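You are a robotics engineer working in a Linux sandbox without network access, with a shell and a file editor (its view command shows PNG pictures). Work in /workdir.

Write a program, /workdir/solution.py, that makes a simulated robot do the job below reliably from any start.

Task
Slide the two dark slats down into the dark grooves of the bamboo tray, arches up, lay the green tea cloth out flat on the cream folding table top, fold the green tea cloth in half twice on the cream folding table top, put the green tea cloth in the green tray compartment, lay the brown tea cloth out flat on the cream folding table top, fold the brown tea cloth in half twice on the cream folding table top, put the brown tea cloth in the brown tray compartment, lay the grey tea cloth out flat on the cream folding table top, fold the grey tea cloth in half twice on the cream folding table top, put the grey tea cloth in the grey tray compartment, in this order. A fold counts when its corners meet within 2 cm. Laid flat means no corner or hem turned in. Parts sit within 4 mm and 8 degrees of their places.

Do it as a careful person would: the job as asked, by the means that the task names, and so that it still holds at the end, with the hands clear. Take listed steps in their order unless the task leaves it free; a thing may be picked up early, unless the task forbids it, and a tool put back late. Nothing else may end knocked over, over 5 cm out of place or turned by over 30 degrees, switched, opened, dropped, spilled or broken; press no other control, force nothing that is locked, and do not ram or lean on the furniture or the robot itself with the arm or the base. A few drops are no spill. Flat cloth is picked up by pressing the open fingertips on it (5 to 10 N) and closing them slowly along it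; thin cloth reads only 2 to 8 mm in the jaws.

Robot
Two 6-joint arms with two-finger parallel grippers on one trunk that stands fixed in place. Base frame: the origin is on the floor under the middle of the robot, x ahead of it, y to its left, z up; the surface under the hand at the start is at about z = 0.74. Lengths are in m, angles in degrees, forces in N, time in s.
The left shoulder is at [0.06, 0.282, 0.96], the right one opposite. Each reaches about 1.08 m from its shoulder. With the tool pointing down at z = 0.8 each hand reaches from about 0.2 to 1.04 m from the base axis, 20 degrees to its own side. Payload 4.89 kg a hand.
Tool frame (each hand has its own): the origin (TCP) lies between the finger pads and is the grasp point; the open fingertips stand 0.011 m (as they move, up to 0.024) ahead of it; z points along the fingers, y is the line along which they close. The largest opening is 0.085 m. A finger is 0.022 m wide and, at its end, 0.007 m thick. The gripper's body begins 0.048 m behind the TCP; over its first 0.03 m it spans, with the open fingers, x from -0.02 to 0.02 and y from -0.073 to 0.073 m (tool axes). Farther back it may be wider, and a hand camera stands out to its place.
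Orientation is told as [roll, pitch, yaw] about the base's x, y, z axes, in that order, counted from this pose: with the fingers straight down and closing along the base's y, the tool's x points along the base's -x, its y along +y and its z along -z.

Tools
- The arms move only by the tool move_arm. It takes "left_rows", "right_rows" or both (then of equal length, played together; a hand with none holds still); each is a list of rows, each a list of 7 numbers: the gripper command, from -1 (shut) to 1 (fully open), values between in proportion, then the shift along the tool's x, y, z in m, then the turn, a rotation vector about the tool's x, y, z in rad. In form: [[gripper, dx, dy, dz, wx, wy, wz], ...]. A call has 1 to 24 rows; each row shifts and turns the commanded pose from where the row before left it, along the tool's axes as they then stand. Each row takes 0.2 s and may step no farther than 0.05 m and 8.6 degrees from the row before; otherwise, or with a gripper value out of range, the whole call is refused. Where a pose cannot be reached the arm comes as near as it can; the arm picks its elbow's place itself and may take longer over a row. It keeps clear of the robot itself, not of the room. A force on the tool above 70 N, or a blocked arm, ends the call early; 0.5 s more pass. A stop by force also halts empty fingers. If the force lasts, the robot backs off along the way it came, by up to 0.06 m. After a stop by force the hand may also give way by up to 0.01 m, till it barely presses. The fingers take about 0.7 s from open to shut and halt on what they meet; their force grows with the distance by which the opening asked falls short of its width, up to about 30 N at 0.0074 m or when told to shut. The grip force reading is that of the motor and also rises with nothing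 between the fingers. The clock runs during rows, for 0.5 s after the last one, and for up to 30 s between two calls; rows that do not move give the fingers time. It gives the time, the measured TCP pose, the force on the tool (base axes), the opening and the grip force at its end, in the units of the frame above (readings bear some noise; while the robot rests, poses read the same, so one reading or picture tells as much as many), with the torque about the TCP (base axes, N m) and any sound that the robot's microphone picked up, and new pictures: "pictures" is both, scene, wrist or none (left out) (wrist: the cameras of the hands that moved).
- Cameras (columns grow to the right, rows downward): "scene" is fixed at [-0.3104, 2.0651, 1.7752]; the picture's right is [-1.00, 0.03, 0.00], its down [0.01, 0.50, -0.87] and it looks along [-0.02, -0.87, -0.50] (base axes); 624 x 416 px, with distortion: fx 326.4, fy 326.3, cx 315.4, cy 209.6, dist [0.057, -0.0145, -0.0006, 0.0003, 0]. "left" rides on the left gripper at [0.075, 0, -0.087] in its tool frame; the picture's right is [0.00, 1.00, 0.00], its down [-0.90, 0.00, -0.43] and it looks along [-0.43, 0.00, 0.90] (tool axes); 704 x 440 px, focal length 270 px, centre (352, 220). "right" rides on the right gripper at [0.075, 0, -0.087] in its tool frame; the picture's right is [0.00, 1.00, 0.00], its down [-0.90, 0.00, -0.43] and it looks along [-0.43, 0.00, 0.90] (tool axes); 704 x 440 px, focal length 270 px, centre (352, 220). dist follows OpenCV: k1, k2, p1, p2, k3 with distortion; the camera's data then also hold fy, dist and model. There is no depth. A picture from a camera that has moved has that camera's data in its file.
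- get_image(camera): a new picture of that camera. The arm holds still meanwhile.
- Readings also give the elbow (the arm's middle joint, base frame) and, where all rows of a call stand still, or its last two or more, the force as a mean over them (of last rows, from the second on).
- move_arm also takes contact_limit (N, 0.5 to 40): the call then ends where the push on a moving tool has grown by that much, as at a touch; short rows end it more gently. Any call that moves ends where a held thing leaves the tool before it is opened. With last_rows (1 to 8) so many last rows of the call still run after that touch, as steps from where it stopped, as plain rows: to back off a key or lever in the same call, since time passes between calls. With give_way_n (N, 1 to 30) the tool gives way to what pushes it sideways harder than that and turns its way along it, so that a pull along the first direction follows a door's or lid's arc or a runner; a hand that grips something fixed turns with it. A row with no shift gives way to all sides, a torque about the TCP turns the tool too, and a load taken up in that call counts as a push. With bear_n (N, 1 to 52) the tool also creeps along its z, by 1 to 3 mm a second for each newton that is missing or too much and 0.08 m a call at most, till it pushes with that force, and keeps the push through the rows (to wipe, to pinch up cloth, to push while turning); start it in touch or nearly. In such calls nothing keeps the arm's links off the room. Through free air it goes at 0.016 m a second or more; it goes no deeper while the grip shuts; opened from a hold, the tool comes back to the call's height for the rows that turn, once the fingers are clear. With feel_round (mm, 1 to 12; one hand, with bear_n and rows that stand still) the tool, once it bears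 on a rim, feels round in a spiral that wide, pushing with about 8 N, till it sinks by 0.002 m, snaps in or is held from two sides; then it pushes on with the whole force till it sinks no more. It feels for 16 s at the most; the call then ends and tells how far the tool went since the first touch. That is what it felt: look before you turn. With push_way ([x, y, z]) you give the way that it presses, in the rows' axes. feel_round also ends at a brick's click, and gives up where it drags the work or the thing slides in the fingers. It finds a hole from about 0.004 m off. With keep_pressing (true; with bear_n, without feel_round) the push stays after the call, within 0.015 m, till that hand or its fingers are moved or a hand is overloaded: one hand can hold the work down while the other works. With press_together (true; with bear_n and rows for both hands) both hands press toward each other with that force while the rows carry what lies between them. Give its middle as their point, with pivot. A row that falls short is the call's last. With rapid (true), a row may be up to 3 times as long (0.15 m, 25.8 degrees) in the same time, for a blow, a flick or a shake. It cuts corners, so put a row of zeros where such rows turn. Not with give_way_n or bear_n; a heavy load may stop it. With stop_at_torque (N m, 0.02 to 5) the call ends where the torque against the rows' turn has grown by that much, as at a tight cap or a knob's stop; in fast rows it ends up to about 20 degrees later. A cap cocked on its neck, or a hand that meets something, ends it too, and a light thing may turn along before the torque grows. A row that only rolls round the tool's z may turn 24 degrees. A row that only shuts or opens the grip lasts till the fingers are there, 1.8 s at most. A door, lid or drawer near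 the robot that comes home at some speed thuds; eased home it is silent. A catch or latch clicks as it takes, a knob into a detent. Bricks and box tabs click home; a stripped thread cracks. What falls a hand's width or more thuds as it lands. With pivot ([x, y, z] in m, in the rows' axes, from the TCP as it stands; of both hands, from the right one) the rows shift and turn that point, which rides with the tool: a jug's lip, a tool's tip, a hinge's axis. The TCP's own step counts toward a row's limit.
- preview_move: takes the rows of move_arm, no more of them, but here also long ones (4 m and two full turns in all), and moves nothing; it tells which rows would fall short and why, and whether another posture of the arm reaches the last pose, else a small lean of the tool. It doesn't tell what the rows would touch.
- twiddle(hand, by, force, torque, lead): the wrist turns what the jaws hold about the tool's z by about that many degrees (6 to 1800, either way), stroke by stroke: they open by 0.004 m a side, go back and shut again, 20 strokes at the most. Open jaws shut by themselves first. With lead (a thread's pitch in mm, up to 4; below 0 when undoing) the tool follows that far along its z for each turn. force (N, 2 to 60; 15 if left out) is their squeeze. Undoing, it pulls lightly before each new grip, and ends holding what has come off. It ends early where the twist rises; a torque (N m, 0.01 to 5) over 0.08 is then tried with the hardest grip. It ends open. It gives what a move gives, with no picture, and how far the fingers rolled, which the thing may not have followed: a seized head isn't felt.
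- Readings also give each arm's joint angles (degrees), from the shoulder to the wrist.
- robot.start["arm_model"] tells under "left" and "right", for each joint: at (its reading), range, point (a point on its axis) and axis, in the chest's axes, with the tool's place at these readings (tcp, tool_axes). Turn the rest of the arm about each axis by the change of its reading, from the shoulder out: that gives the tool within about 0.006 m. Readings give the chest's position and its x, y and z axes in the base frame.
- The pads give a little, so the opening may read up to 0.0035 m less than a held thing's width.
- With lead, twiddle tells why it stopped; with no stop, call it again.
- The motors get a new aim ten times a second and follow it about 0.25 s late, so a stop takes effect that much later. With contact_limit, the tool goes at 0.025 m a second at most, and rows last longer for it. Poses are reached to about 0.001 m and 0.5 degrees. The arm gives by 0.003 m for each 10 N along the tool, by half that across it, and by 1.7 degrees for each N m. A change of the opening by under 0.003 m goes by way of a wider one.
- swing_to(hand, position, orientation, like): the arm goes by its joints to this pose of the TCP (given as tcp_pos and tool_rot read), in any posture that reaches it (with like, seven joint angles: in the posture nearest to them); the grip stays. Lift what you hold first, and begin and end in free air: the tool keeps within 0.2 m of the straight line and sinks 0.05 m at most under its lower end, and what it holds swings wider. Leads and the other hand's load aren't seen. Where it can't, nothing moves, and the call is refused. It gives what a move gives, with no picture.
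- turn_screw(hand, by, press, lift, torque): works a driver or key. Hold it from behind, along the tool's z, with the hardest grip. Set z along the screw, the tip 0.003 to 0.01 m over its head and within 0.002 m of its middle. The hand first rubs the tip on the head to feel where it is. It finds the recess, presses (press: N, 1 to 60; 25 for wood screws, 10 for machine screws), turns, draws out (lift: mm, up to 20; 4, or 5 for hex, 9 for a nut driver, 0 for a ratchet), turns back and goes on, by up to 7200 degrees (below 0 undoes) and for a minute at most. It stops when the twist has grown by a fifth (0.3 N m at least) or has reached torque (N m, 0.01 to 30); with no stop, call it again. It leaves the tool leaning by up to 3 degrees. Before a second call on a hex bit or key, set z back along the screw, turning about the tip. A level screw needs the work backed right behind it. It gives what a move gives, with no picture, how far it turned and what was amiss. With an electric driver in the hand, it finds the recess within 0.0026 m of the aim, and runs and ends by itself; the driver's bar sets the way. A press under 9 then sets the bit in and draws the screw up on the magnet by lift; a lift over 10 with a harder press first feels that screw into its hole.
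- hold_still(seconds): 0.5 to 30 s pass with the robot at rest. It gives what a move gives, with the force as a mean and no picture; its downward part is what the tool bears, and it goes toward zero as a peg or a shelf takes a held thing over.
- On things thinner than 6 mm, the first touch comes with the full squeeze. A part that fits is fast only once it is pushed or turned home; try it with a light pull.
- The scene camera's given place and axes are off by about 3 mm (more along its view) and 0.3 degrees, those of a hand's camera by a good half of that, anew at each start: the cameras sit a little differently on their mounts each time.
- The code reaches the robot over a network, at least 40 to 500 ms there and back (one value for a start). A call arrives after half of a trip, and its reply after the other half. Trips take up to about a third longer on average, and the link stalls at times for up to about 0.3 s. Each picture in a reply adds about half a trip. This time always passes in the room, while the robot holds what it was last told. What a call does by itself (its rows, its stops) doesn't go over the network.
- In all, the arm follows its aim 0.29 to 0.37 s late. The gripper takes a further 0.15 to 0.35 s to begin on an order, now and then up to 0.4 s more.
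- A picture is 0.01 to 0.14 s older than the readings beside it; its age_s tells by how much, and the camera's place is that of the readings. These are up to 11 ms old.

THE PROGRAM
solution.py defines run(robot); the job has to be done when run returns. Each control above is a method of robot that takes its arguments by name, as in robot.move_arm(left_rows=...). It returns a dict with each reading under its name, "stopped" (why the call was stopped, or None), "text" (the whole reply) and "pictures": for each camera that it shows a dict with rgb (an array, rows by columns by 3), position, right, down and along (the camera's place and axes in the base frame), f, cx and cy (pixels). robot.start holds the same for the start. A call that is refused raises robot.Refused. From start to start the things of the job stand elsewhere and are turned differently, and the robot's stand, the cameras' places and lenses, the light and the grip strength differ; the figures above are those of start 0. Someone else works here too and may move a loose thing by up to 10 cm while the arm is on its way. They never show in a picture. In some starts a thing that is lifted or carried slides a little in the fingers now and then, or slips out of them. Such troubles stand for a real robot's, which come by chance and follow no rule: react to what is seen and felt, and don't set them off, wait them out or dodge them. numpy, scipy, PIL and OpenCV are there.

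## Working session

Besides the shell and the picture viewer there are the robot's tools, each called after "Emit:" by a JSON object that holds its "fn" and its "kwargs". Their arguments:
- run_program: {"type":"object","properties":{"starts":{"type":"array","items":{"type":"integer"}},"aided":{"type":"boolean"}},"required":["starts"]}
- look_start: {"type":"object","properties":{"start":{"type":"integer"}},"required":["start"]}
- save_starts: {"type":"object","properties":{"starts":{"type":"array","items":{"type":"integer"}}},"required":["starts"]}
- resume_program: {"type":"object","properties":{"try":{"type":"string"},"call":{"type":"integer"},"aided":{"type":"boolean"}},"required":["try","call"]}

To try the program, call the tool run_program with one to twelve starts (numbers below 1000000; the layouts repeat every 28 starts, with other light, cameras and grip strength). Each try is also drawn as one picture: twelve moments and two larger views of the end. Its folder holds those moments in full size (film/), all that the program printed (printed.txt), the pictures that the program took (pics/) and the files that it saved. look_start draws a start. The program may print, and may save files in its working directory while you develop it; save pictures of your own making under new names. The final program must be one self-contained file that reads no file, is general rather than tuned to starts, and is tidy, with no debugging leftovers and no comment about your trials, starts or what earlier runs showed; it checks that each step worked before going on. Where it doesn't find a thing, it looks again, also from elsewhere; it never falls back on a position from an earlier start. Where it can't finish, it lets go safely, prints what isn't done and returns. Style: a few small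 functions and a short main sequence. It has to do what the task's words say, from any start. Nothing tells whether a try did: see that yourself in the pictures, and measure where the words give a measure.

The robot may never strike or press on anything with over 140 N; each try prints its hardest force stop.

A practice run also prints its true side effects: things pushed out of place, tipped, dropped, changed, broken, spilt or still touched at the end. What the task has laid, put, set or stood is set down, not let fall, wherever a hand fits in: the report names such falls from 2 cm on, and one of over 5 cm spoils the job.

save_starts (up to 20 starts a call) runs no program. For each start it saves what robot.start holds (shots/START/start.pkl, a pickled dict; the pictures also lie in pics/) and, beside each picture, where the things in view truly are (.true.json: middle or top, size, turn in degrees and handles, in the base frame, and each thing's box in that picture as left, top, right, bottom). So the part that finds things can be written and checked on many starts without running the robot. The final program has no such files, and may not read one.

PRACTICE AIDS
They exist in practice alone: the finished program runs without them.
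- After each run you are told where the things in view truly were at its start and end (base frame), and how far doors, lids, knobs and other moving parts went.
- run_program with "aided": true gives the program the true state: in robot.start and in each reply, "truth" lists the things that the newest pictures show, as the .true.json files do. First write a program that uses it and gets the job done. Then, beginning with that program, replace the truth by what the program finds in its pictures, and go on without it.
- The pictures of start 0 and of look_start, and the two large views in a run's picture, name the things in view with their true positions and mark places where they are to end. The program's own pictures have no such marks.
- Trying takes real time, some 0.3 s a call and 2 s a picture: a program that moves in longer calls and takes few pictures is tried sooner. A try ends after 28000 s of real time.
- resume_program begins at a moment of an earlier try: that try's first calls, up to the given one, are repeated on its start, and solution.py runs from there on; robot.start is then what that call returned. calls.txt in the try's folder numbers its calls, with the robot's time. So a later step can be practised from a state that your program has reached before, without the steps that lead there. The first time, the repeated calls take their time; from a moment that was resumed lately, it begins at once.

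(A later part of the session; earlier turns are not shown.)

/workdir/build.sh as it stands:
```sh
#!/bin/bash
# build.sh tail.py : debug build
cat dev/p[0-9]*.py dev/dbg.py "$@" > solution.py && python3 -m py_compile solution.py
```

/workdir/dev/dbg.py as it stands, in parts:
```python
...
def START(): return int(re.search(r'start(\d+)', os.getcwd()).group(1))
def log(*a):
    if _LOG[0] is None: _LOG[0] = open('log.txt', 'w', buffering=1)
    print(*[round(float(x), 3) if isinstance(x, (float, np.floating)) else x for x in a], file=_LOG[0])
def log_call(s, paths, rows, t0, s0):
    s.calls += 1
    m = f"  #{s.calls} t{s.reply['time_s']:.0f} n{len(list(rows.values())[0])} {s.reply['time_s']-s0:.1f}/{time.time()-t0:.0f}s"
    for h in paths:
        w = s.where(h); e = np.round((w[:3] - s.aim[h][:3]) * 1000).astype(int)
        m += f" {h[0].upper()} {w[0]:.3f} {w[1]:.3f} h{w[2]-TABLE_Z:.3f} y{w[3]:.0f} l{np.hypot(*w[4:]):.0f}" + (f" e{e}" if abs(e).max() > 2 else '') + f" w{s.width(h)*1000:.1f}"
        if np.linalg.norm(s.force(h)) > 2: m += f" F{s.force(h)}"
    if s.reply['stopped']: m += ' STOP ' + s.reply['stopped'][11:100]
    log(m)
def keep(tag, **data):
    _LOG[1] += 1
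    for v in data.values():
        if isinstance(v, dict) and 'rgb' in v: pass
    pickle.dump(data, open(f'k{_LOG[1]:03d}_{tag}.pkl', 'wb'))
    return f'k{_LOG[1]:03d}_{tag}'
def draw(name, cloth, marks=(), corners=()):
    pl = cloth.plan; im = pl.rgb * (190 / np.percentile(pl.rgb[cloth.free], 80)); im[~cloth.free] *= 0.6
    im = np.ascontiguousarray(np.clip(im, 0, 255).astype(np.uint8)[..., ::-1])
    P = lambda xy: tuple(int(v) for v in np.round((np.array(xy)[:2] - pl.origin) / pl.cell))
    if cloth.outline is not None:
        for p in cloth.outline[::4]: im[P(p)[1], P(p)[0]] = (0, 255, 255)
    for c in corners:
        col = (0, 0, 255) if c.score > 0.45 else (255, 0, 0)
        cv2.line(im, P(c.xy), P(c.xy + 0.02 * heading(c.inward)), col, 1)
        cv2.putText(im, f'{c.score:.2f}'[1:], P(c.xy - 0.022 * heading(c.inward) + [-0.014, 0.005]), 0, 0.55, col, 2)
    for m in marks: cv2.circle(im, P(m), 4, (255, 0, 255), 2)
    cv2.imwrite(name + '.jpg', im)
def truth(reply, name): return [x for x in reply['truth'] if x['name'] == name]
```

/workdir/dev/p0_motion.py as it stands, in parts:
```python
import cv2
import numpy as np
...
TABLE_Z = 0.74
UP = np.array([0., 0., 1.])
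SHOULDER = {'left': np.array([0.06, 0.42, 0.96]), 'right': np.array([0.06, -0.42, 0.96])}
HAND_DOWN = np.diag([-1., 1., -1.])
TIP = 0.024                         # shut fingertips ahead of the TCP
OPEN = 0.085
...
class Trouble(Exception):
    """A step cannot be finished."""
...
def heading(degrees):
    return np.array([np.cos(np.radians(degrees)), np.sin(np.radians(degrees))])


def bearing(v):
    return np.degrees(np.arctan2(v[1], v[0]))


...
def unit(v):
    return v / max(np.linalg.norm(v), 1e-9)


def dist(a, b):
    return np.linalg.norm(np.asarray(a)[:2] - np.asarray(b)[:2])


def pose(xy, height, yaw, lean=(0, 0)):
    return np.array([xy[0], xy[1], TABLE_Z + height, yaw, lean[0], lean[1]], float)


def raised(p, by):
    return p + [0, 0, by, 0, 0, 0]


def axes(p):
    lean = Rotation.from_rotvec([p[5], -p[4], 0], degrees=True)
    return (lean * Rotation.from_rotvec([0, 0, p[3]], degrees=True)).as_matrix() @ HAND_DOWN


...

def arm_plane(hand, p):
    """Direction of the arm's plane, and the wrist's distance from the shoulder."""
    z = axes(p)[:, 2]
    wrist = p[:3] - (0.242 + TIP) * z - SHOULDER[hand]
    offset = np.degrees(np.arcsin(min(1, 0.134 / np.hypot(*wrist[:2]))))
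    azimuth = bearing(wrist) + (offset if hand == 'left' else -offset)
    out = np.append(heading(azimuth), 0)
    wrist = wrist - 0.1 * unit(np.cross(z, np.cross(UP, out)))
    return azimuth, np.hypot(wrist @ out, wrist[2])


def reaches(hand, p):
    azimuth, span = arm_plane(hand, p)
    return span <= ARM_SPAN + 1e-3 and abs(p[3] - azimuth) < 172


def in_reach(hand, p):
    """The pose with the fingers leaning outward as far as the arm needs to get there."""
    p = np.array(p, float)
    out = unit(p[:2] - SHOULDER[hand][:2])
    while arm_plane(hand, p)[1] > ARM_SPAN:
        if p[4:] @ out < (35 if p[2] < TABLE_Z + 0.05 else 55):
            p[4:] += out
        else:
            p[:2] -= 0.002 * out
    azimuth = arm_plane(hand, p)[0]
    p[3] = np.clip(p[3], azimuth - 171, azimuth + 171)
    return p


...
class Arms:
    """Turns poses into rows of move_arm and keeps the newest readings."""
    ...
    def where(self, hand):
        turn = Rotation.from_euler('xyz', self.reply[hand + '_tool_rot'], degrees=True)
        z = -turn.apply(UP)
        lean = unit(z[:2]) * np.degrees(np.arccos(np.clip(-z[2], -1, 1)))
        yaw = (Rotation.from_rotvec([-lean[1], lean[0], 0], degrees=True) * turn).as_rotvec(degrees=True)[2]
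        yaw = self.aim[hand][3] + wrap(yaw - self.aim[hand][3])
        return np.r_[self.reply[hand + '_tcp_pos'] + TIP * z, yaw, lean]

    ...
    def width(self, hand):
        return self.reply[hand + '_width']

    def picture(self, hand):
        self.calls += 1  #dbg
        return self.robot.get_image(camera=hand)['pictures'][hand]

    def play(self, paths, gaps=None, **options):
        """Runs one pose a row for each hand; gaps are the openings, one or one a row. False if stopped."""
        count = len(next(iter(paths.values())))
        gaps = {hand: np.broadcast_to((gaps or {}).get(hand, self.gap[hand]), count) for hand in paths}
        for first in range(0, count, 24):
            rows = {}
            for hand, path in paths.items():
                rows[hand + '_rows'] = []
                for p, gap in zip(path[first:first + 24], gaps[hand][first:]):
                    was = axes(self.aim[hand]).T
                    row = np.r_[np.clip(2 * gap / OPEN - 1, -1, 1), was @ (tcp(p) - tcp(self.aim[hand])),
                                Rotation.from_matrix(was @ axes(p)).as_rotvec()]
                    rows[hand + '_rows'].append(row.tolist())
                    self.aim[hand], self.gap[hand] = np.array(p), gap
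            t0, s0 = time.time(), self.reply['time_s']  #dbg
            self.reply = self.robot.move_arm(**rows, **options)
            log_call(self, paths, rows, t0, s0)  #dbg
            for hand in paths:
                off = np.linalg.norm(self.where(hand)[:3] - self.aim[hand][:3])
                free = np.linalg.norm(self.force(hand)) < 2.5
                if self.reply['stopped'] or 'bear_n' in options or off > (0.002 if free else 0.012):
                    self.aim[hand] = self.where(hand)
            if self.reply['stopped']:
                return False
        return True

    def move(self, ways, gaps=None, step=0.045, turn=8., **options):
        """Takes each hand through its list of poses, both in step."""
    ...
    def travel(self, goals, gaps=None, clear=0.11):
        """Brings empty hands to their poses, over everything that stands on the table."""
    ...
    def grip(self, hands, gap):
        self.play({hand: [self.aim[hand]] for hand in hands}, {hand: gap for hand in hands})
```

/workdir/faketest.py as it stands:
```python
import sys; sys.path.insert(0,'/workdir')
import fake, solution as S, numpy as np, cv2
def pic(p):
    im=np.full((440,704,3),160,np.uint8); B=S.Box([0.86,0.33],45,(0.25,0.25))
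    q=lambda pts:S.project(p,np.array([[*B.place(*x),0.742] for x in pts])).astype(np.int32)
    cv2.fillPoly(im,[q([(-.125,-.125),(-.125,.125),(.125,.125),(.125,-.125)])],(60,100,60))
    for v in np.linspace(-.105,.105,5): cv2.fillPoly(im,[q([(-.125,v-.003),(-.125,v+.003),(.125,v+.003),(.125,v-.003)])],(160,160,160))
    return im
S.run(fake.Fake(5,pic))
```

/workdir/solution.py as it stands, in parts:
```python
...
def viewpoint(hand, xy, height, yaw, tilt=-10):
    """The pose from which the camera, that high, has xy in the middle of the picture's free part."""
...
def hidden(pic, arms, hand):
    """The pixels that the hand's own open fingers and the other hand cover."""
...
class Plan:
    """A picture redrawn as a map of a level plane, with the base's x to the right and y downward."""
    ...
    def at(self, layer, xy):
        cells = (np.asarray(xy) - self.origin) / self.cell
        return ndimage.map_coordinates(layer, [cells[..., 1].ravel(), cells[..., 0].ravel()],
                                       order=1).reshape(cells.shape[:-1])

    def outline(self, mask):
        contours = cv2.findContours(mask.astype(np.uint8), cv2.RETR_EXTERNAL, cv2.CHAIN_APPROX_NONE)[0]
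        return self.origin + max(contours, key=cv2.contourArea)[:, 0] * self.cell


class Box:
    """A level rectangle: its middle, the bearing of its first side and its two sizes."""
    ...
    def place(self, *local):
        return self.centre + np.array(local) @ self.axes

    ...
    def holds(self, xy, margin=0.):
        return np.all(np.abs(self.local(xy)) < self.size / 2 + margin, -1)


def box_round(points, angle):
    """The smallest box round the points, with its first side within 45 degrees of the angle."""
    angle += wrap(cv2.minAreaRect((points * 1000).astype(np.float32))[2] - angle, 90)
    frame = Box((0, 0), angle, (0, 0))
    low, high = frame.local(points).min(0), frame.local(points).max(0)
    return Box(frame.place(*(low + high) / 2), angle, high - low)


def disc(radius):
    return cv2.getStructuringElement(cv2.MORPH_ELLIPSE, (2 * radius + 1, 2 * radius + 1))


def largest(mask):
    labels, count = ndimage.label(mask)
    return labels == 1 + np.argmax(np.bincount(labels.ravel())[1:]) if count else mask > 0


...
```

```bash
cd /workdir && python3 - <<'E'
s=open('dev/p0_motion.py').read()
s=s.replace('''    lean = Rotation.from_rotvec([p[5], -p[4], 0], degrees=True)
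    return (lean * Rotation.from_rotvec([0, 0, p[3]], degrees=True)).as_matrix() @ HAND_DOWN
''','''    lean, turn = (cv2.Rodrigues(np.radians(v))[0] for v in ([p[5], -p[4], 0.], [0., 0., p[3]]))
    return lean @ turn @ HAND_DOWN
''')
a=s.index('def arm_plane'); b=s.index('def reaches')
s=s[:a]+'''def wrist(hand, p):
    """The direction of the arm's plane, and the place of the wrist's first joint."""
    z = axes(p)[:, 2]
    middle = p[:3] - (0.242 + TIP) * z
    way = middle - SHOULDER[hand]
    offset = np.degrees(np.arcsin(min(1, 0.134 / np.hypot(*way[:2]))))
    azimuth = bearing(way) + (offset if hand == 'left' else -offset)
    out = np.append(heading(azimuth), 0)
    return azimuth, middle - 0.1 * unit(out * -z[2] + UP * (z @ out))


def arm_plane(hand, p):
    """The direction of the arm's plane, and the wrist's distance from the shoulder in it."""
    azimuth, joint = wrist(hand, p)
    joint = joint - SHOULDER[hand]
    return azimuth, np.hypot(joint[:2] @ heading(azimuth), joint[2])


def balls(hand, p, gap):
    """Middles and radii of balls that cover the hand, its camera and its wrist."""
    finger = [(gap / 2 + 0.003, -0.012, 0.012), (gap / 2 + 0.005, -0.032, 0.014), (gap / 2 + 0.012, -0.055, 0.02),
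              (0.04, -0.09, 0.03)]
    local = np.array([(0, side * y, z, radius) for side in (1, -1) for y, z, radius in finger]
                     + [(0.075, 0, -0.115, 0.038), (0, 0, -0.13, 0.05), (0, 0, -0.19, 0.05), (0, 0, -0.26, 0.065)])
    return np.vstack([p[:3] + local[:, :3] @ axes(p).T, wrist(hand, p)[1]]), np.append(local[:, 3], 0.065)


def room_between(poses, gap):
    (a, ra), (b, rb) = (balls(hand, poses[hand], gap) for hand in SHOULDER)
    return (np.linalg.norm(a[:, None] - b, axis=2) - ra[:, None] - rb).min()


'''+s[b:]
s=s.replace("if p[4:] @ out < (35 if p[2] < TABLE_Z + 0.05 else 55):","if p[4:] @ out < (45 if p[2] < TABLE_Z + 0.05 else 55):")
s=s.replace("            t0, s0 = time.time(), self.reply['time_s']  #dbg\n","            t0, s0 = time.time(), self.reply['time_s']  #dbg\n")
open('dev/p0_motion.py','w').write(s)
d=open('dev/dbg.py').read()
d=d.replace("    if s.reply['stopped']: m +=","""    n = len(next(iter(paths.values())))
    room = min(room_between({h: paths[h][k] if h in paths else s.aim[h] for h in SHOULDER}, 0.04) for k in range(n))
    if room < 0.02: m += f' ROOM {room:.3f}'
    if s.reply['stopped']: m +=""")
open('dev/dbg.py','w').write(d)
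E
cp solution.py /tmp/old_solution.py
cat > dev/p3_clothsee.py <<'E'


# ---------------------------------------------------------------- seeing cloth

SIDE = 0.25                         # of a tea cloth
STRIPE = 0.018                      # from a hem to the stripe along it


class Tip:
    """A point of a cloth's outline; score tells how much it looks like a corner of the cloth itself."""

    def __init__(self, index, xy, score=0.):
        self.index, self.xy, self.score = index, xy, score


class Cloth:
    """What one picture shows of the cloth that lies on the free part of the table."""

    def __init__(self, plan, free):
        self.plan, self.free = plan, free & plan.seen
        light = np.log(cv2.GaussianBlur(plan.rgb, (0, 0), 0.7) + 3)
        level = light.mean(2)
        bright = self.free & (level >= np.percentile(level[self.free], 60))
        shade = light - np.median(light[bright], 0)
        dark = -shade.mean(2)
        tint = np.linalg.norm(shade + dark[..., None], axis=2)
        self.dyed = (np.clip((dark + 2 * tint - 0.35) / 0.4, 0, 1) * self.free).astype(np.float32)
        solid = cv2.morphologyEx((self.dyed > 0.5).astype(np.uint8), cv2.MORPH_OPEN, disc(1))
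        self.mask = ndimage.binary_fill_holes(largest(cv2.morphologyEx(solid, cv2.MORPH_CLOSE, disc(7))))
        self.depth = cv2.distanceTransform(self.mask.astype(np.uint8), cv2.DIST_L2, 5) * plan.cell
        self.area = self.mask.sum() * plan.cell ** 2
        self.outline = plan.outline(self.mask) if self.area > 0.002 else None

    def corner_score(self, xy, inward):
        """How well the picture of a corner, with its stripe, fits near that place and bearing."""
        run = np.arange(0.006, 0.036, 0.004)
        lines = [[(a, b) for a in run for b in (0.005, 0.010, STRIPE + 0.009, STRIPE + 0.014)],
                 [(a, STRIPE) for a in run],
                 [(a, -0.005) for a in run] + [(-0.005, a) for a in run] + [(-0.003, -0.003)]]
        shifts = np.stack(np.meshgrid(*[np.arange(-0.006, 0.0061, 0.002)] * 2), -1).reshape(-1, 1, 2)
        best = 0
        for handed, angle in product((1, -1), inward + np.arange(-18, 19, 6)):
            edges = np.array([heading(angle - 45 * handed), heading(angle + 45 * handed)])
            body, stripe, outside = (self.plan.at(self.dyed, xy + shifts + np.array(line) @ edges).mean(1)
                                     for line in lines)
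            best = max(best, (body ** 2 * (1 - outside) ** 2 * np.minimum(1, 1.4 * (1 - stripe))).max())
        return best

    def tips(self):
        """The sharp points of the outline."""
        back, ahead = (np.roll(self.outline, k, 0) - self.outline for k in (18, -18))
        angle = np.degrees(np.arctan2(*ahead.T[::-1]) - np.arctan2(*back.T[::-1])) % 360
        angle += np.linspace(0, 1e-3, len(angle))
        sharp = np.flatnonzero((angle < 135) & (angle == ndimage.minimum_filter1d(angle, 31, mode='wrap')))
        return [Tip(k, self.outline[k], self.corner_score(self.outline[k], bearing(unit(back[k]) + unit(ahead[k]))))
                for k in sharp]

    def bow(self, a, b):
        """How far the outline strays from the straight line between two of its points."""
        low, high = sorted((a.index, b.index))
        across = heading(bearing(b.xy - a.xy) + 90)
        return min(np.abs((arc - a.xy) @ across).max()
                   for arc in (self.outline[low:high + 1], np.vstack([self.outline[high:], self.outline[:low + 1]])))

    def pinch_place(self, xy, across, gap):
        """The place nearest to xy at which both open fingertips, closing along across, stand on cloth."""
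        places = xy + np.stack(np.meshgrid(*[np.arange(-0.05, 0.051, 0.002)] * 2), -1).reshape(-1, 2)
        reach = (gap / 2 + 0.0035) * heading(across)
        depth = np.minimum(*(self.plan.at(self.depth, places + side * reach) for side in (1, -1)))
        return places[np.argmin(np.linalg.norm(places - xy, axis=1) + 5 * np.maximum(0, 0.007 - depth))]
E
sed -i 's/^import cv2$/from itertools import product\n\nimport cv2/' dev/p0_motion.py
cat > dev/p4_cloth.py <<'E'


# ---------------------------------------------------------------- handling cloth

PINCH = 0.03                        # the opening with which cloth is pinched up
PRESS = 7
HOLDING = 0.0012                    # the least opening with cloth in the jaws
RIM = 0.035                         # height of the basket
OVERHAND = -128                     # the yaw at which the right hand's camera is clear when it leans


def clear_of(box, height, hand, p, gap):
    middles, radii = balls(hand, p, gap)
    aside = np.linalg.norm(np.maximum(0, np.abs(box.local(middles[:, :2])) - box.size / 2), axis=1)
    above = middles[:, 2] - TABLE_Z
    return np.all((np.hypot(aside, np.maximum(0, above - height)) > radii + 0.004) & (above > radii - 0.004))


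def table_pose(scene, hand, xy, yaw):
    """The most upright pose with that yaw whose two fingertips touch the table at xy, or None."""
    outward = np.sign(heading(yaw) @ (xy - SHOULDER[hand][:2]))
    for tilt in outward * np.arange(0, 43, 3):
        edge = 0.011 * np.sign(tilt) * min(1, abs(tilt) / 10)
        p = pose(xy + edge * np.cos(np.radians(tilt)) * heading(yaw), edge * np.sin(np.radians(tilt)), yaw,
                 tilt * heading(yaw))
        if reaches(hand, raised(p, 0.01)):
            return p if clear_of(scene.basket, RIM, hand, p, PINCH + 0.01) else None


def best_pose(scene, hand, place, yaw, fuss=0.4):
    """The table pose that leans and turns least from that yaw; place gives its xy for each yaw."""
    best, least = None, np.inf
    for turn in sorted(range(-96, 97, 8), key=abs):
        if fuss * abs(turn) < least:
            p = table_pose(scene, hand, place(yaw + turn), yaw + turn)
            if p is not None and fuss * abs(turn) + np.hypot(*p[4:]) < least:
                best, least = p, fuss * abs(turn) + np.hypot(*p[4:])
    return best


def pinch_pose(scene, hand, cloth, tip, yaw):
    return best_pose(scene, hand, lambda yaw: cloth.pinch_place(tip.xy, yaw + 90, PINCH), yaw)


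def holding(arms, hands):
    return [hand for hand in hands if arms.width(hand) > HOLDING]


def pinch(arms, goals, gap=None):
    """Presses the open fingertips on the cloth and closes them slowly; gives the hands that then hold it."""
    gap = gap or PINCH
    arms.travel(goals, dict.fromkeys(goals, gap), clear=0.07)
    arms.move({hand: [raised(p, 0.025), raised(p, 0.004)] for hand, p in goals.items()}, step=0.03)
    gaps = np.r_[[gap] * 4, np.linspace(gap, 0, int(gap / 0.004)), 0, 0]
    arms.play({hand: [arms.aim[hand] + [0, 0, 0, 0.1 * (k % 2), 0, 0] for k in range(len(gaps))] for hand in goals},
              dict.fromkeys(goals, gaps), bear_n=PRESS)
    arms.move({hand: [raised(arms.aim[hand], 0.025)] for hand in goals})
    log('pinch', {h: round(arms.width(h) * 1000, 1) for h in goals})  #dbg
    return holding(arms, goals)


def shifted(p, by, height=0.):
    return p + np.r_[by, height, 0, 0, 0]


def lay_start(end, way, length):
    return shifted(end, -(length + 0.025) * way, length + 0.02)


def lay(arms, ends, way, length):
    """Lowers hanging cloth along a slope, so that it trails behind the hands, and stops just over the table."""
    slope = [(length + 0.025, length + 0.02), (length - 0.01, length - 0.015), (0.48 * length, 0.52 * length),
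             (0.025, 0.04), (-0.006, 0.018), (0, 0.004)]
    ways = {hand: [shifted(end, -back * way, height) for back, height in slope] for hand, end in ends.items()}
    return arms.move({hand: w[:1] for hand, w in ways.items()}) and arms.move({hand: w[1:] for hand, w in ways.items()}, step=0.03)


def let_go(arms, hands, way):
    """Opens the fingers along the cloth, which smooths out the ridge that they had pinched up."""
    if STYLE == 0:  #dbg
        arms.play({h: [raised(arms.aim[h], 0.004)] * 4 for h in hands}, dict.fromkeys(hands, PINCH + 0.012)); return  #dbg
    gaps = np.r_[0, 0, 0, np.linspace(0, PINCH + 0.012, 7)[1:], PINCH + 0.012]
    lag = np.r_[0, gaps[:-1]]
    arms.play({hand: [shifted(arms.aim[hand], (0.5 * gap + 1e-4 * k) * way) for k, gap in enumerate(lag)] for hand in hands},
              dict.fromkeys(hands, gaps), **({'bear_n': 2.5} if STYLE == 1 else {}))


def drag(arms, scene, hand, length=0.31):
    """Lifts the cloth by one hand and lays it out with the held point where the right hand can take it."""
    end = scene.spot.place(0.025 - SIDE / 2, -SIDE / 2)
    way = heading(scene.spot.angle - (135 if hand == 'left' else 97))
    end = best_pose(scene, hand, lambda yaw: end, OVERHAND if hand == 'right' else arms.aim[hand][3])
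    up = arms.aim[hand].copy()
    up[2] = TABLE_Z + length
    if hand == 'right':
        arms.travel({'left': scene.park['left']})
    if arms.move({hand: [up]}):
        lay(arms, {hand: end}, way, length)
    let_go(arms, [hand], way)
    return [end[:2]]


def spread(arms, scene, sense):
    """With the cloth in both hands: lifts it, pulls its upper edge taut and lays it towards (1) or from the front."""
    spot, held = scene.spot, dict(arms.aim)
    way, along = sense * spot.axes[1], spot.axes[0]
    first = spot.place(0.012 - SIDE / 2, sense * (SIDE / 2 - 0.024))
    ends = {'right': best_pose(scene, 'right', lambda yaw: first, OVERHAND),
            'left': best_pose(scene, 'left', lambda yaw: first + (SIDE - 0.02) * along, spot.angle - 180)}
    span, angle = dist(*held.values()), bearing(held['left'] - held['right'])
    ways = {hand: [raised(p, 0.1)] for hand, p in held.items()}
    for share in np.linspace(0.25, 1, 4):
        anchor = held['right'][:2] + share * (spot.place(0.012 - SIDE / 2, 0) - held['right'][:2])
        for hand, xy in (('right', anchor), ('left', anchor + span * heading(angle + share * (spot.angle - angle)))):
            turned = held[hand] + share * (ends[hand] - held[hand])
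            ways[hand].append(np.r_[xy, TABLE_Z + 0.15 + 0.12 * min(1, 2 * share), turned[3:]])
    if not arms.move(ways):
        return None
    arms.move({'left': [shifted(arms.aim['left'], (0.33 - span) * along)], 'right': [arms.aim['right']]},
              step=0.005, contact_limit=3)
    if len(holding(arms, SHOULDER)) < 2:
        return None
    span = dist(arms.where('left'), arms.where('right')) - 0.004
    log('span', span); snap(arms)  #dbg
    ends['left'][:2] = ends['right'][:2] + span * along
    if not lay(arms, ends, way, SIDE - 0.04 if abs(span - SIDE + 0.025) < 0.02 else SIDE - 0.01):
        return None
    snap(arms)  #dbg
    let_go(arms, SHOULDER, way)
    return ends


def look_at_cloth(arms, scene, tag='', height=0.42):
    xy = scene.spot.centre
    arms.travel({'left': viewpoint('left', xy, height, -45), 'right': scene.park['right']}, {'left': OPEN})
    pic = arms.picture('left')
    plan = Plan(pic, hidden(pic, arms, 'left'), xy, 0.3)
    free = (scene.table.holds(plan.xy, -0.003) & ~scene.basket.holds(plan.xy, 0.004)
            & (scene.basket.local(plan.xy)[..., 0] > 0) & (scene.table.local(plan.xy)[..., 0] < 0.33))
    cloth = Cloth(plan, free)
    cloth.name = keep(tag, pic=pic, cov=np.packbits(hidden(pic, arms, 'left')), xy=xy, table=vars(scene.table), basket=vars(scene.basket), spot=vars(scene.spot))  #dbg
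    draw(cloth.name, cloth); log(cloth.name, 'area', cloth.area / SIDE ** 2)  #dbg
    return cloth


def pair_worth(cloth, first, second):
    """How much nearer to flat the cloth comes if the right hand lifts it by first and the left by second."""
    span = dist(first.xy, second.xy)
    hem = np.clip(2 - cloth.bow(first, second) / 0.015, 0, 1) * max(first.score, second.score)
    whole = np.clip((span - 0.7 * SIDE) / (0.2 * SIDE), 0, 1)
    return (1.3 * first.score + 0.5 * second.score + hem * (0.2 + whole) + 2 * min(span, SIDE - 0.02) / SIDE
            - 40 * max(0, span - SIDE - 0.015))


def choose_grips(scene, cloth, tips):
    """The best two points to lift the cloth by, and the hands' poses; or one, which first has to be moved."""
    others = [Tip(k, cloth.outline[k]) for k in range(0, len(cloth.outline), 25)]
    pairs = sorted(((pair_worth(cloth, a, b), a, b) for a, b in product(tips, tips + others) if dist(a.xy, b.xy) > 0.11),
                   key=lambda pair: -pair[0])
    within = {tip: pinch_pose(scene, 'right', cloth, tip, OVERHAND) is not None for tip in tips}
    for worth, first, second in pairs:
        angle = bearing(second.xy - first.xy)
        if worth < pairs[0][0] - 0.6:
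            break
        if within[first] and 5 < angle < 160:
            goals = {hand: pinch_pose(scene, hand, cloth, tip, angle - 180)
                     for hand, tip in (('right', first), ('left', second))}
            if all(p is not None for p in goals.values()) and room_between(goals, PINCH) > 0.015:
                return goals, [first, second]
    for tip in sorted(tips, key=lambda tip: -tip.score):
        for hand, yaw in (('left', -45), ('right', OVERHAND)):
            goal = pinch_pose(scene, hand, cloth, tip, yaw)
            if goal is not None:
                return {hand: goal}, [tip]
    raise Trouble('the cloth lies out of reach')


def flatten_once(arms, scene, cloth, known):
    """One try at getting the cloth flatter; known and the result are places where its corners were put down."""
    tips = cloth.tips()
    for xy in known:
        tip = min(tips, key=lambda tip: dist(tip.xy, xy))
        if dist(tip.xy, xy) < 0.04:
            tip.score = max(tip.score, 0.65)
    goals, taken = choose_grips(scene, cloth, tips)
    draw(cloth.name, cloth, list(goals.values()), tips); log('take', list(goals), [round(t.score, 2) for t in taken])  #dbg
    hands = pinch(arms, goals)
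    if len(hands) == 2:
        first, second = taken
        side = np.sign((cloth.plan.xy[cloth.mask].mean(0) - first.xy) @ heading(bearing(second.xy - first.xy) - 90))
        hem = cloth.bow(first, second) < 0.025 and dist(first.xy, second.xy) > 0.8 * SIDE
        ends = spread(arms, scene, side if hem else -1)
        if ends:
            return [ends[hand][:2] for hand, tip in zip(goals, taken) if tip.score > 0.5]
        hands = holding(arms, SHOULDER)
    elif len(goals) == 2:
        arms.move({hand: [raised(arms.aim[hand], -0.015)] for hand in goals})
        hands = []
    if not hands:
        arms.grip(goals, PINCH)
        return known
    if len(hands) == 2:
        arms.grip(['right'], PINCH)
        hands = ['left']
    if hands == ['left']:
        arms.travel({'right': scene.park['right']})
    ends = drag(arms, scene, hands[0])
    return ends if taken[list(goals).index(hands[0])].score > 0.5 else []


def square_of(cloth):
    """The box round the cloth, and how far the outline keeps from the box's corners."""
    box = box_round(cloth.outline, 45)
    corners = [box.place(*box.size / 2 * signs) for signs in product((-1, 1), repeat=2)]
    return box, max(np.linalg.norm(cloth.outline - corner, axis=1).min() for corner in corners)
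E
python3 - <<'E'
d=open('/workdir/dev/dbg.py').read()
d=d.replace("""        cv2.line(im, P(c.xy), P(c.xy + 0.02 * heading(c.inward)), col, 1)
        cv2.putText(im, f'{c.score:.2f}'[1:], P(c.xy - 0.022 * heading(c.inward) + [-0.014, 0.005]), 0, 0.55, col, 2)""","""        cv2.putText(im, f'{min(c.score,.99):.2f}'[1:], P(c.xy + 0.022 * unit(c.xy - cloth.outline.mean(0)) + [-0.014, 0.005]), 0, 0.55, col, 2)""")
d=d.replace("    for m in marks: cv2.circle(im, P(m), 4, (255, 0, 255), 2)","""    for m in marks:
        if len(m) == 6:
            c = m[:2] - 0.011 * unit(m[4:]) * min(1, np.hypot(*m[4:]) / 10)
            for sg in (1, -1): q = c + sg * (PINCH / 2 + 0.0035) * heading(m[3] + 90); cv2.line(im, P(q - 0.011 * heading(m[3])), P(q + 0.011 * heading(m[3])), (255, 0, 255), 2)
        else: cv2.circle(im, P(m), 4, (255, 0, 255), 2)""")
d+='''STYLE = 1
SNAP = True
def snap(arms):
    if SNAP:
        for h in SHOULDER: arms.picture(h)
'''
open('/workdir/dev/dbg.py','w').write(d)
E
cat > dev/e5.py <<'E'


class Scene:
    def __init__(s, st):
        t = truth(st, 'cream folding table top')[0]; s.table = Box(t['top'], 45, t['size'])
        s.heaps = {c: np.array(truth(st, c + ' tea cloth')[0]['centre'][:2]) for c in ('green', 'brown', 'grey')}
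        s.goal = {c: np.array(truth(st, c + ' tray compartment')[0]['top'][:2]) for c in s.heaps}
        a = bearing(s.heaps['green'] - s.heaps['grey']) - 91
        s.basket = Box(s.heaps['brown'] + 0.0055 * heading(a + 90), a, (0.155, 0.52))
        front = s.table.size[1] / 2 - 0.04
        u = max(k for k in np.arange(-0.45, 0.1, 0.003) if any(s.basket.holds(s.table.place(k, v), 0.025) for v in np.linspace(front, front - SIDE, 12)))
        u0 = u
        while u < u0 + 0.04 and reaches('right', pose(s.table.place(u + 0.02, front - SIDE), 0.01, OVERHAND, 12 * heading(45))): u += 0.003
        s.spot = Box(s.table.place(u + SIDE / 2, front - SIDE / 2), 45, (SIDE, SIDE))
        s.park = {'left': pose(s.spot.place(0.15, 0.3), 0.3, -45), 'right': pose(s.spot.place(-0.36, -0.05), 0.18, OVERHAND)}


def run(robot):
    global PINCH, PRESS, STYLE, SNAP
    A = Arms(robot); sc = Scene(robot.start); st = START(); S = sc.spot
    n = ORDER.index(st)
    colour = ('green', 'brown', 'grey')[n % 3]; PINCH = (0.025, 0.035)[n // 3 % 2]; STYLE = (0, 1, 2, 1)[n % 4]
    log(colour, PINCH, STYLE, time.ctime())
    A.travel({'left': sc.park['left']}, {'left': OPEN})
    p = in_reach('right', pose(sc.heaps[colour], 0.012, sc.basket.angle - 180))
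    A.travel({'right': p}, {'right': 0.05}); A.move({'right': [p]}, step=0.03); A.grip(['right'], 0)
    A.move({'right': [raised(A.aim['right'], 0.22)]})
    end = in_reach('right', pose(S.place(-0.085, -0.11), 0.012, OVERHAND))
    lay(A, {'right': end}, -S.axes[1], 0.19)
    A.grip(['right'], 0.05)
    known = []
    while True:
        c = look_at_cloth(A, sc, 'see')
        if c.outline is None or A.reply['time_s'] > 215: return
        B, miss = square_of(c); log('box', B.size, B.angle, miss)
        if c.area > 0.88 * SIDE ** 2 and miss < 0.018 and min(B.size) > 0.235: break
        known = flatten_once(A, sc, c, known)
    span = B.size[0] - 0.03
    g = {h: best_pose(sc, h, lambda yaw: B.place(sg * span / 2, 0), B.angle - 180, 1.0) for h, sg in (('left', 1), ('right', -1))}
    draw(c.name, c, [p for p in g.values() if p is not None], c.tips())
    if any(p is None for p in g.values()) or len(pinch(A, g)) < 2: return
    held = dict(A.aim)
    A.move({h: [raised(A.aim[h], 0.11)] for h in SHOULDER}, step=0.03); snap(A)
    lay(A, {h: shifted(g[h], 0.06 * B.axes[1]) for h in g}, B.axes[1], 0.11); snap(A)
    STYLE = 0; let_go(A, SHOULDER, B.axes[1])
    c = look_at_cloth(A, sc, 'half', 0.33)
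    B, miss = square_of(c); log('box', B.size, B.angle, miss)
    g = best_pose(sc, 'left', lambda yaw: B.centre, B.angle - 90, 1.0)
    if not pinch(A, {'left': g}, (0.03, 0.05)[n // 6]): return
    A.move({'left': [raised(A.aim['left'], 0.11)]}, step=0.03); snap(A)
    lay(A, {'left': shifted(g, -0.06 * B.axes[0])}, -B.axes[0], 0.11)
    let_go(A, ['left'], -B.axes[0])
    c = look_at_cloth(A, sc, 'quarter', 0.28)
    B, miss = square_of(c); log('box', B.size, B.angle, miss)
    log(time.ctime())
ORDER = [0, 1, 2, 3, 4, 5, 6, 7, 8, 9, 10, 11]
E
./build.sh dev/e5.py && mkdir -p /tmp/start5 && cd /tmp/start5 && rm -f k0* && sed -i 's/B=S.Box(\[0.86,0.33\],45,(0.25,0.25))/B=S.Box([0.89,0.30],45,(0.25,0.25)); CNT[0]+=1/; s/^def pic(p):/CNT=[0]\ndef pic(p):/; s/    return im/    if CNT[0]<4: cv2.fillPoly(im,[q([(.07,-.13),(.07,.13),(.13,.13),(.13,-.13)])],(160,160,160))\n    return im/' /workdir/faketest.py && time timeout 300 python3 /workdir/faketest.py; cat log.txt | cut -c1-170
```

```text
grey 0.035 1 Mon Dec 21 19:05:16 2026
  #1 t2 n8 2.5/0s L 0.807 0.645 h0.300 y-45 l0 w85.0
  #2 t5 n9 2.7/0s R 0.936 -0.073 h0.110 y-141 l9 w50.0
  #3 t7 n4 1.7/0s R 0.936 -0.073 h0.012 y-141 l7 w50.0
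  #4 t8 n1 1.1/0s R 0.936 -0.073 h0.012 y-141 l7 w2.0
  #5 t10 n5 1.9/0s R 0.936 -0.073 h0.232 y-141 l15 w2.0
  #6 t13 n10 2.9/0s R 0.778 0.341 h0.222 y-128 l42 w2.0
  #7 t16 n12 3.3/0s R 0.930 0.189 h0.016 y-128 l42 w2.0
  #8 t17 n1 1.1/0s R 0.930 0.189 h0.016 y-128 l42 w50.0
  #9 t19 n3 1.5/0s L 0.807 0.645 h0.300 y-45 l0 w85.0 R 0.930 0.189 h0.110 y-128 l42 w50.0
  #10 t21 n5 1.9/0s L 0.847 0.304 h0.298 y-45 l10 w85.0 R 0.694 0.037 h0.180 y-128 l0 w50.0
k001_see area 0.764
box [0.197 0.251] 45.0 0.017
take ['left'] [np.float32(1.0)]
  #12 t22 n4 1.7/0s L 0.886 0.152 h0.070 y11 l0 w35.0 ROOM -0.008
  #13 t24 n3 1.5/0s L 0.886 0.152 h0.004 y11 l0 w35.0 ROOM -0.017
  #14 t28 n14 3.7/0s L 0.886 0.152 h0.004 y11 l0 w2.0 ROOM -0.014
  #15 t29 n1 1.1/0s L 0.886 0.152 h0.029 y11 l0 w2.0 ROOM -0.017
pinch {'left': 2.0}
  #16 t30 n1 1.1/0s R 0.694 0.037 h0.180 y-128 l0 w50.0 ROOM -0.017
  #17 t32 n7 2.3/0s L 0.886 0.152 h0.310 y11 l7 w2.0 ROOM -0.010
  #18 t34 n8 2.5/0s L 0.930 0.503 h0.330 y11 l10 w2.0
  #19 t39 n18 4.5/0s L 0.930 0.168 h0.004 y11 l0 w2.0 ROOM 0.019
  #20 t42 n10 2.9/0s L 0.930 0.144 h0.004 y11 l0 w47.0 ROOM 0.011
  #21 t43 n3 1.5/0s L 0.930 0.144 h0.110 y11 l3 w47.0 R 0.694 0.037 h0.180 y-128 l0 w50.0 ROOM 0.006
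  #22 t45 n4 1.7/0s L 0.847 0.304 h0.298 y-45 l10 w85.0 R 0.694 0.037 h0.180 y-128 l0 w50.0
k002_see area 0.764
box [0.197 0.251] 45.0 0.017
take ['left'] [np.float32(1.0)]
  #24 t47 n4 1.7/0s L 0.886 0.152 h0.070 y11 l0 w35.0 ROOM -0.008
  #25 t48 n3 1.5/0s L 0.886 0.152 h0.004 y11 l0 w35.0 ROOM -0.017
  #26 t52 n14 3.7/0s L 0.886 0.152 h0.004 y11 l0 w2.0 ROOM -0.014
  #27 t53 n1 1.1/0s L 0.886 0.152 h0.029 y11 l0 w2.0 ROOM -0.017
pinch {'left': 2.0}
  #28 t54 n1 1.1/0s R 0.694 0.037 h0.180 y-128 l0 w50.0 ROOM -0.017
  #29 t57 n7 2.3/0s L 0.886 0.152 h0.310 y11 l7 w2.0 ROOM -0.010
  #30 t59 n8 2.5/0s L 0.930 0.503 h0.330 y11 l10 w2.0
  #31 t64 n18 4.5/0s L 0.930 0.168 h0.004 y11 l0 w2.0 ROOM 0.019
  #32 t66 n10 2.9/0s L 0.930 0.144 h0.004 y11 l0 w47.0 ROOM 0.011
  #33 t68 n3 1.5/0s L 0.930 0.144 h0.110 y11 l3 w47.0 R 0.694 0.037 h0.180 y-128 l0 w50.0 ROOM 0.006
  #34 t70 n4 1.7/0s L 0.847 0.304 h0.298 y-45 l10 w85.0 R 0.694 0.037 h0.180 y-128 l0 w50.0
k003_see area 0.764
box [0.197 0.251] 45.0 0.017
take ['left'] [np.float32(1.0)]
  #36 t71 n4 1.7/0s L 0.886 0.152 h0.070 y11 l0 w35.0 ROOM -0.008
  #37 t73 n3 1.5/0s L 0.886 0.152 h0.004 y11 l0 w35.0 ROOM -0.017
  #38 t77 n14 3.7/0s L 0.886 0.152 h0.004 y11 l0 w2.0 ROOM -0.014
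  #39 t78 n1 1.1/0s L 0.886 0.152 h0.029 y11 l0 w2.0 ROOM -0.017
pinch {'left': 2.0}
  #40 t79 n1 1.1/0s R 0.694 0.037 h0.180 y-128 l0 w50.0 ROOM -0.017
  #41 t81 n7 2.3/0s L 0.886 0.152 h0.310 y11 l7 w2.0 ROOM -0.010
  #42 t84 n8 2.5/0s L 0.930 0.503 h0.330 y11 l10 w2.0
  #43 t88 n18 4.5/0s L 0.930 0.168 h0.004 y11 l0 w2.0 ROOM 0.019
  #44 t91 n10 2.9/0s L 0.930 0.144 h0.004 y11 l0 w47.0 ROOM 0.011
  #45 t92 n3 1.5/0s L 0.930 0.144 h0.110 y11 l3 w47.0 R 0.694 0.037 h0.180 y-128 l0 w50.0 ROOM 0.006
  #46 t94 n4 1.7/0s L 0.847 0.304 h0.298 y-45 l10 w85.0 R 0.694 0.037 h0.180 y-128 l0 w50.0
k004_see area 0.989
box [0.254 0.251] 45.0 0.017
real	0m3.505s
user	0m3.165s
sys	0m0.429s
```

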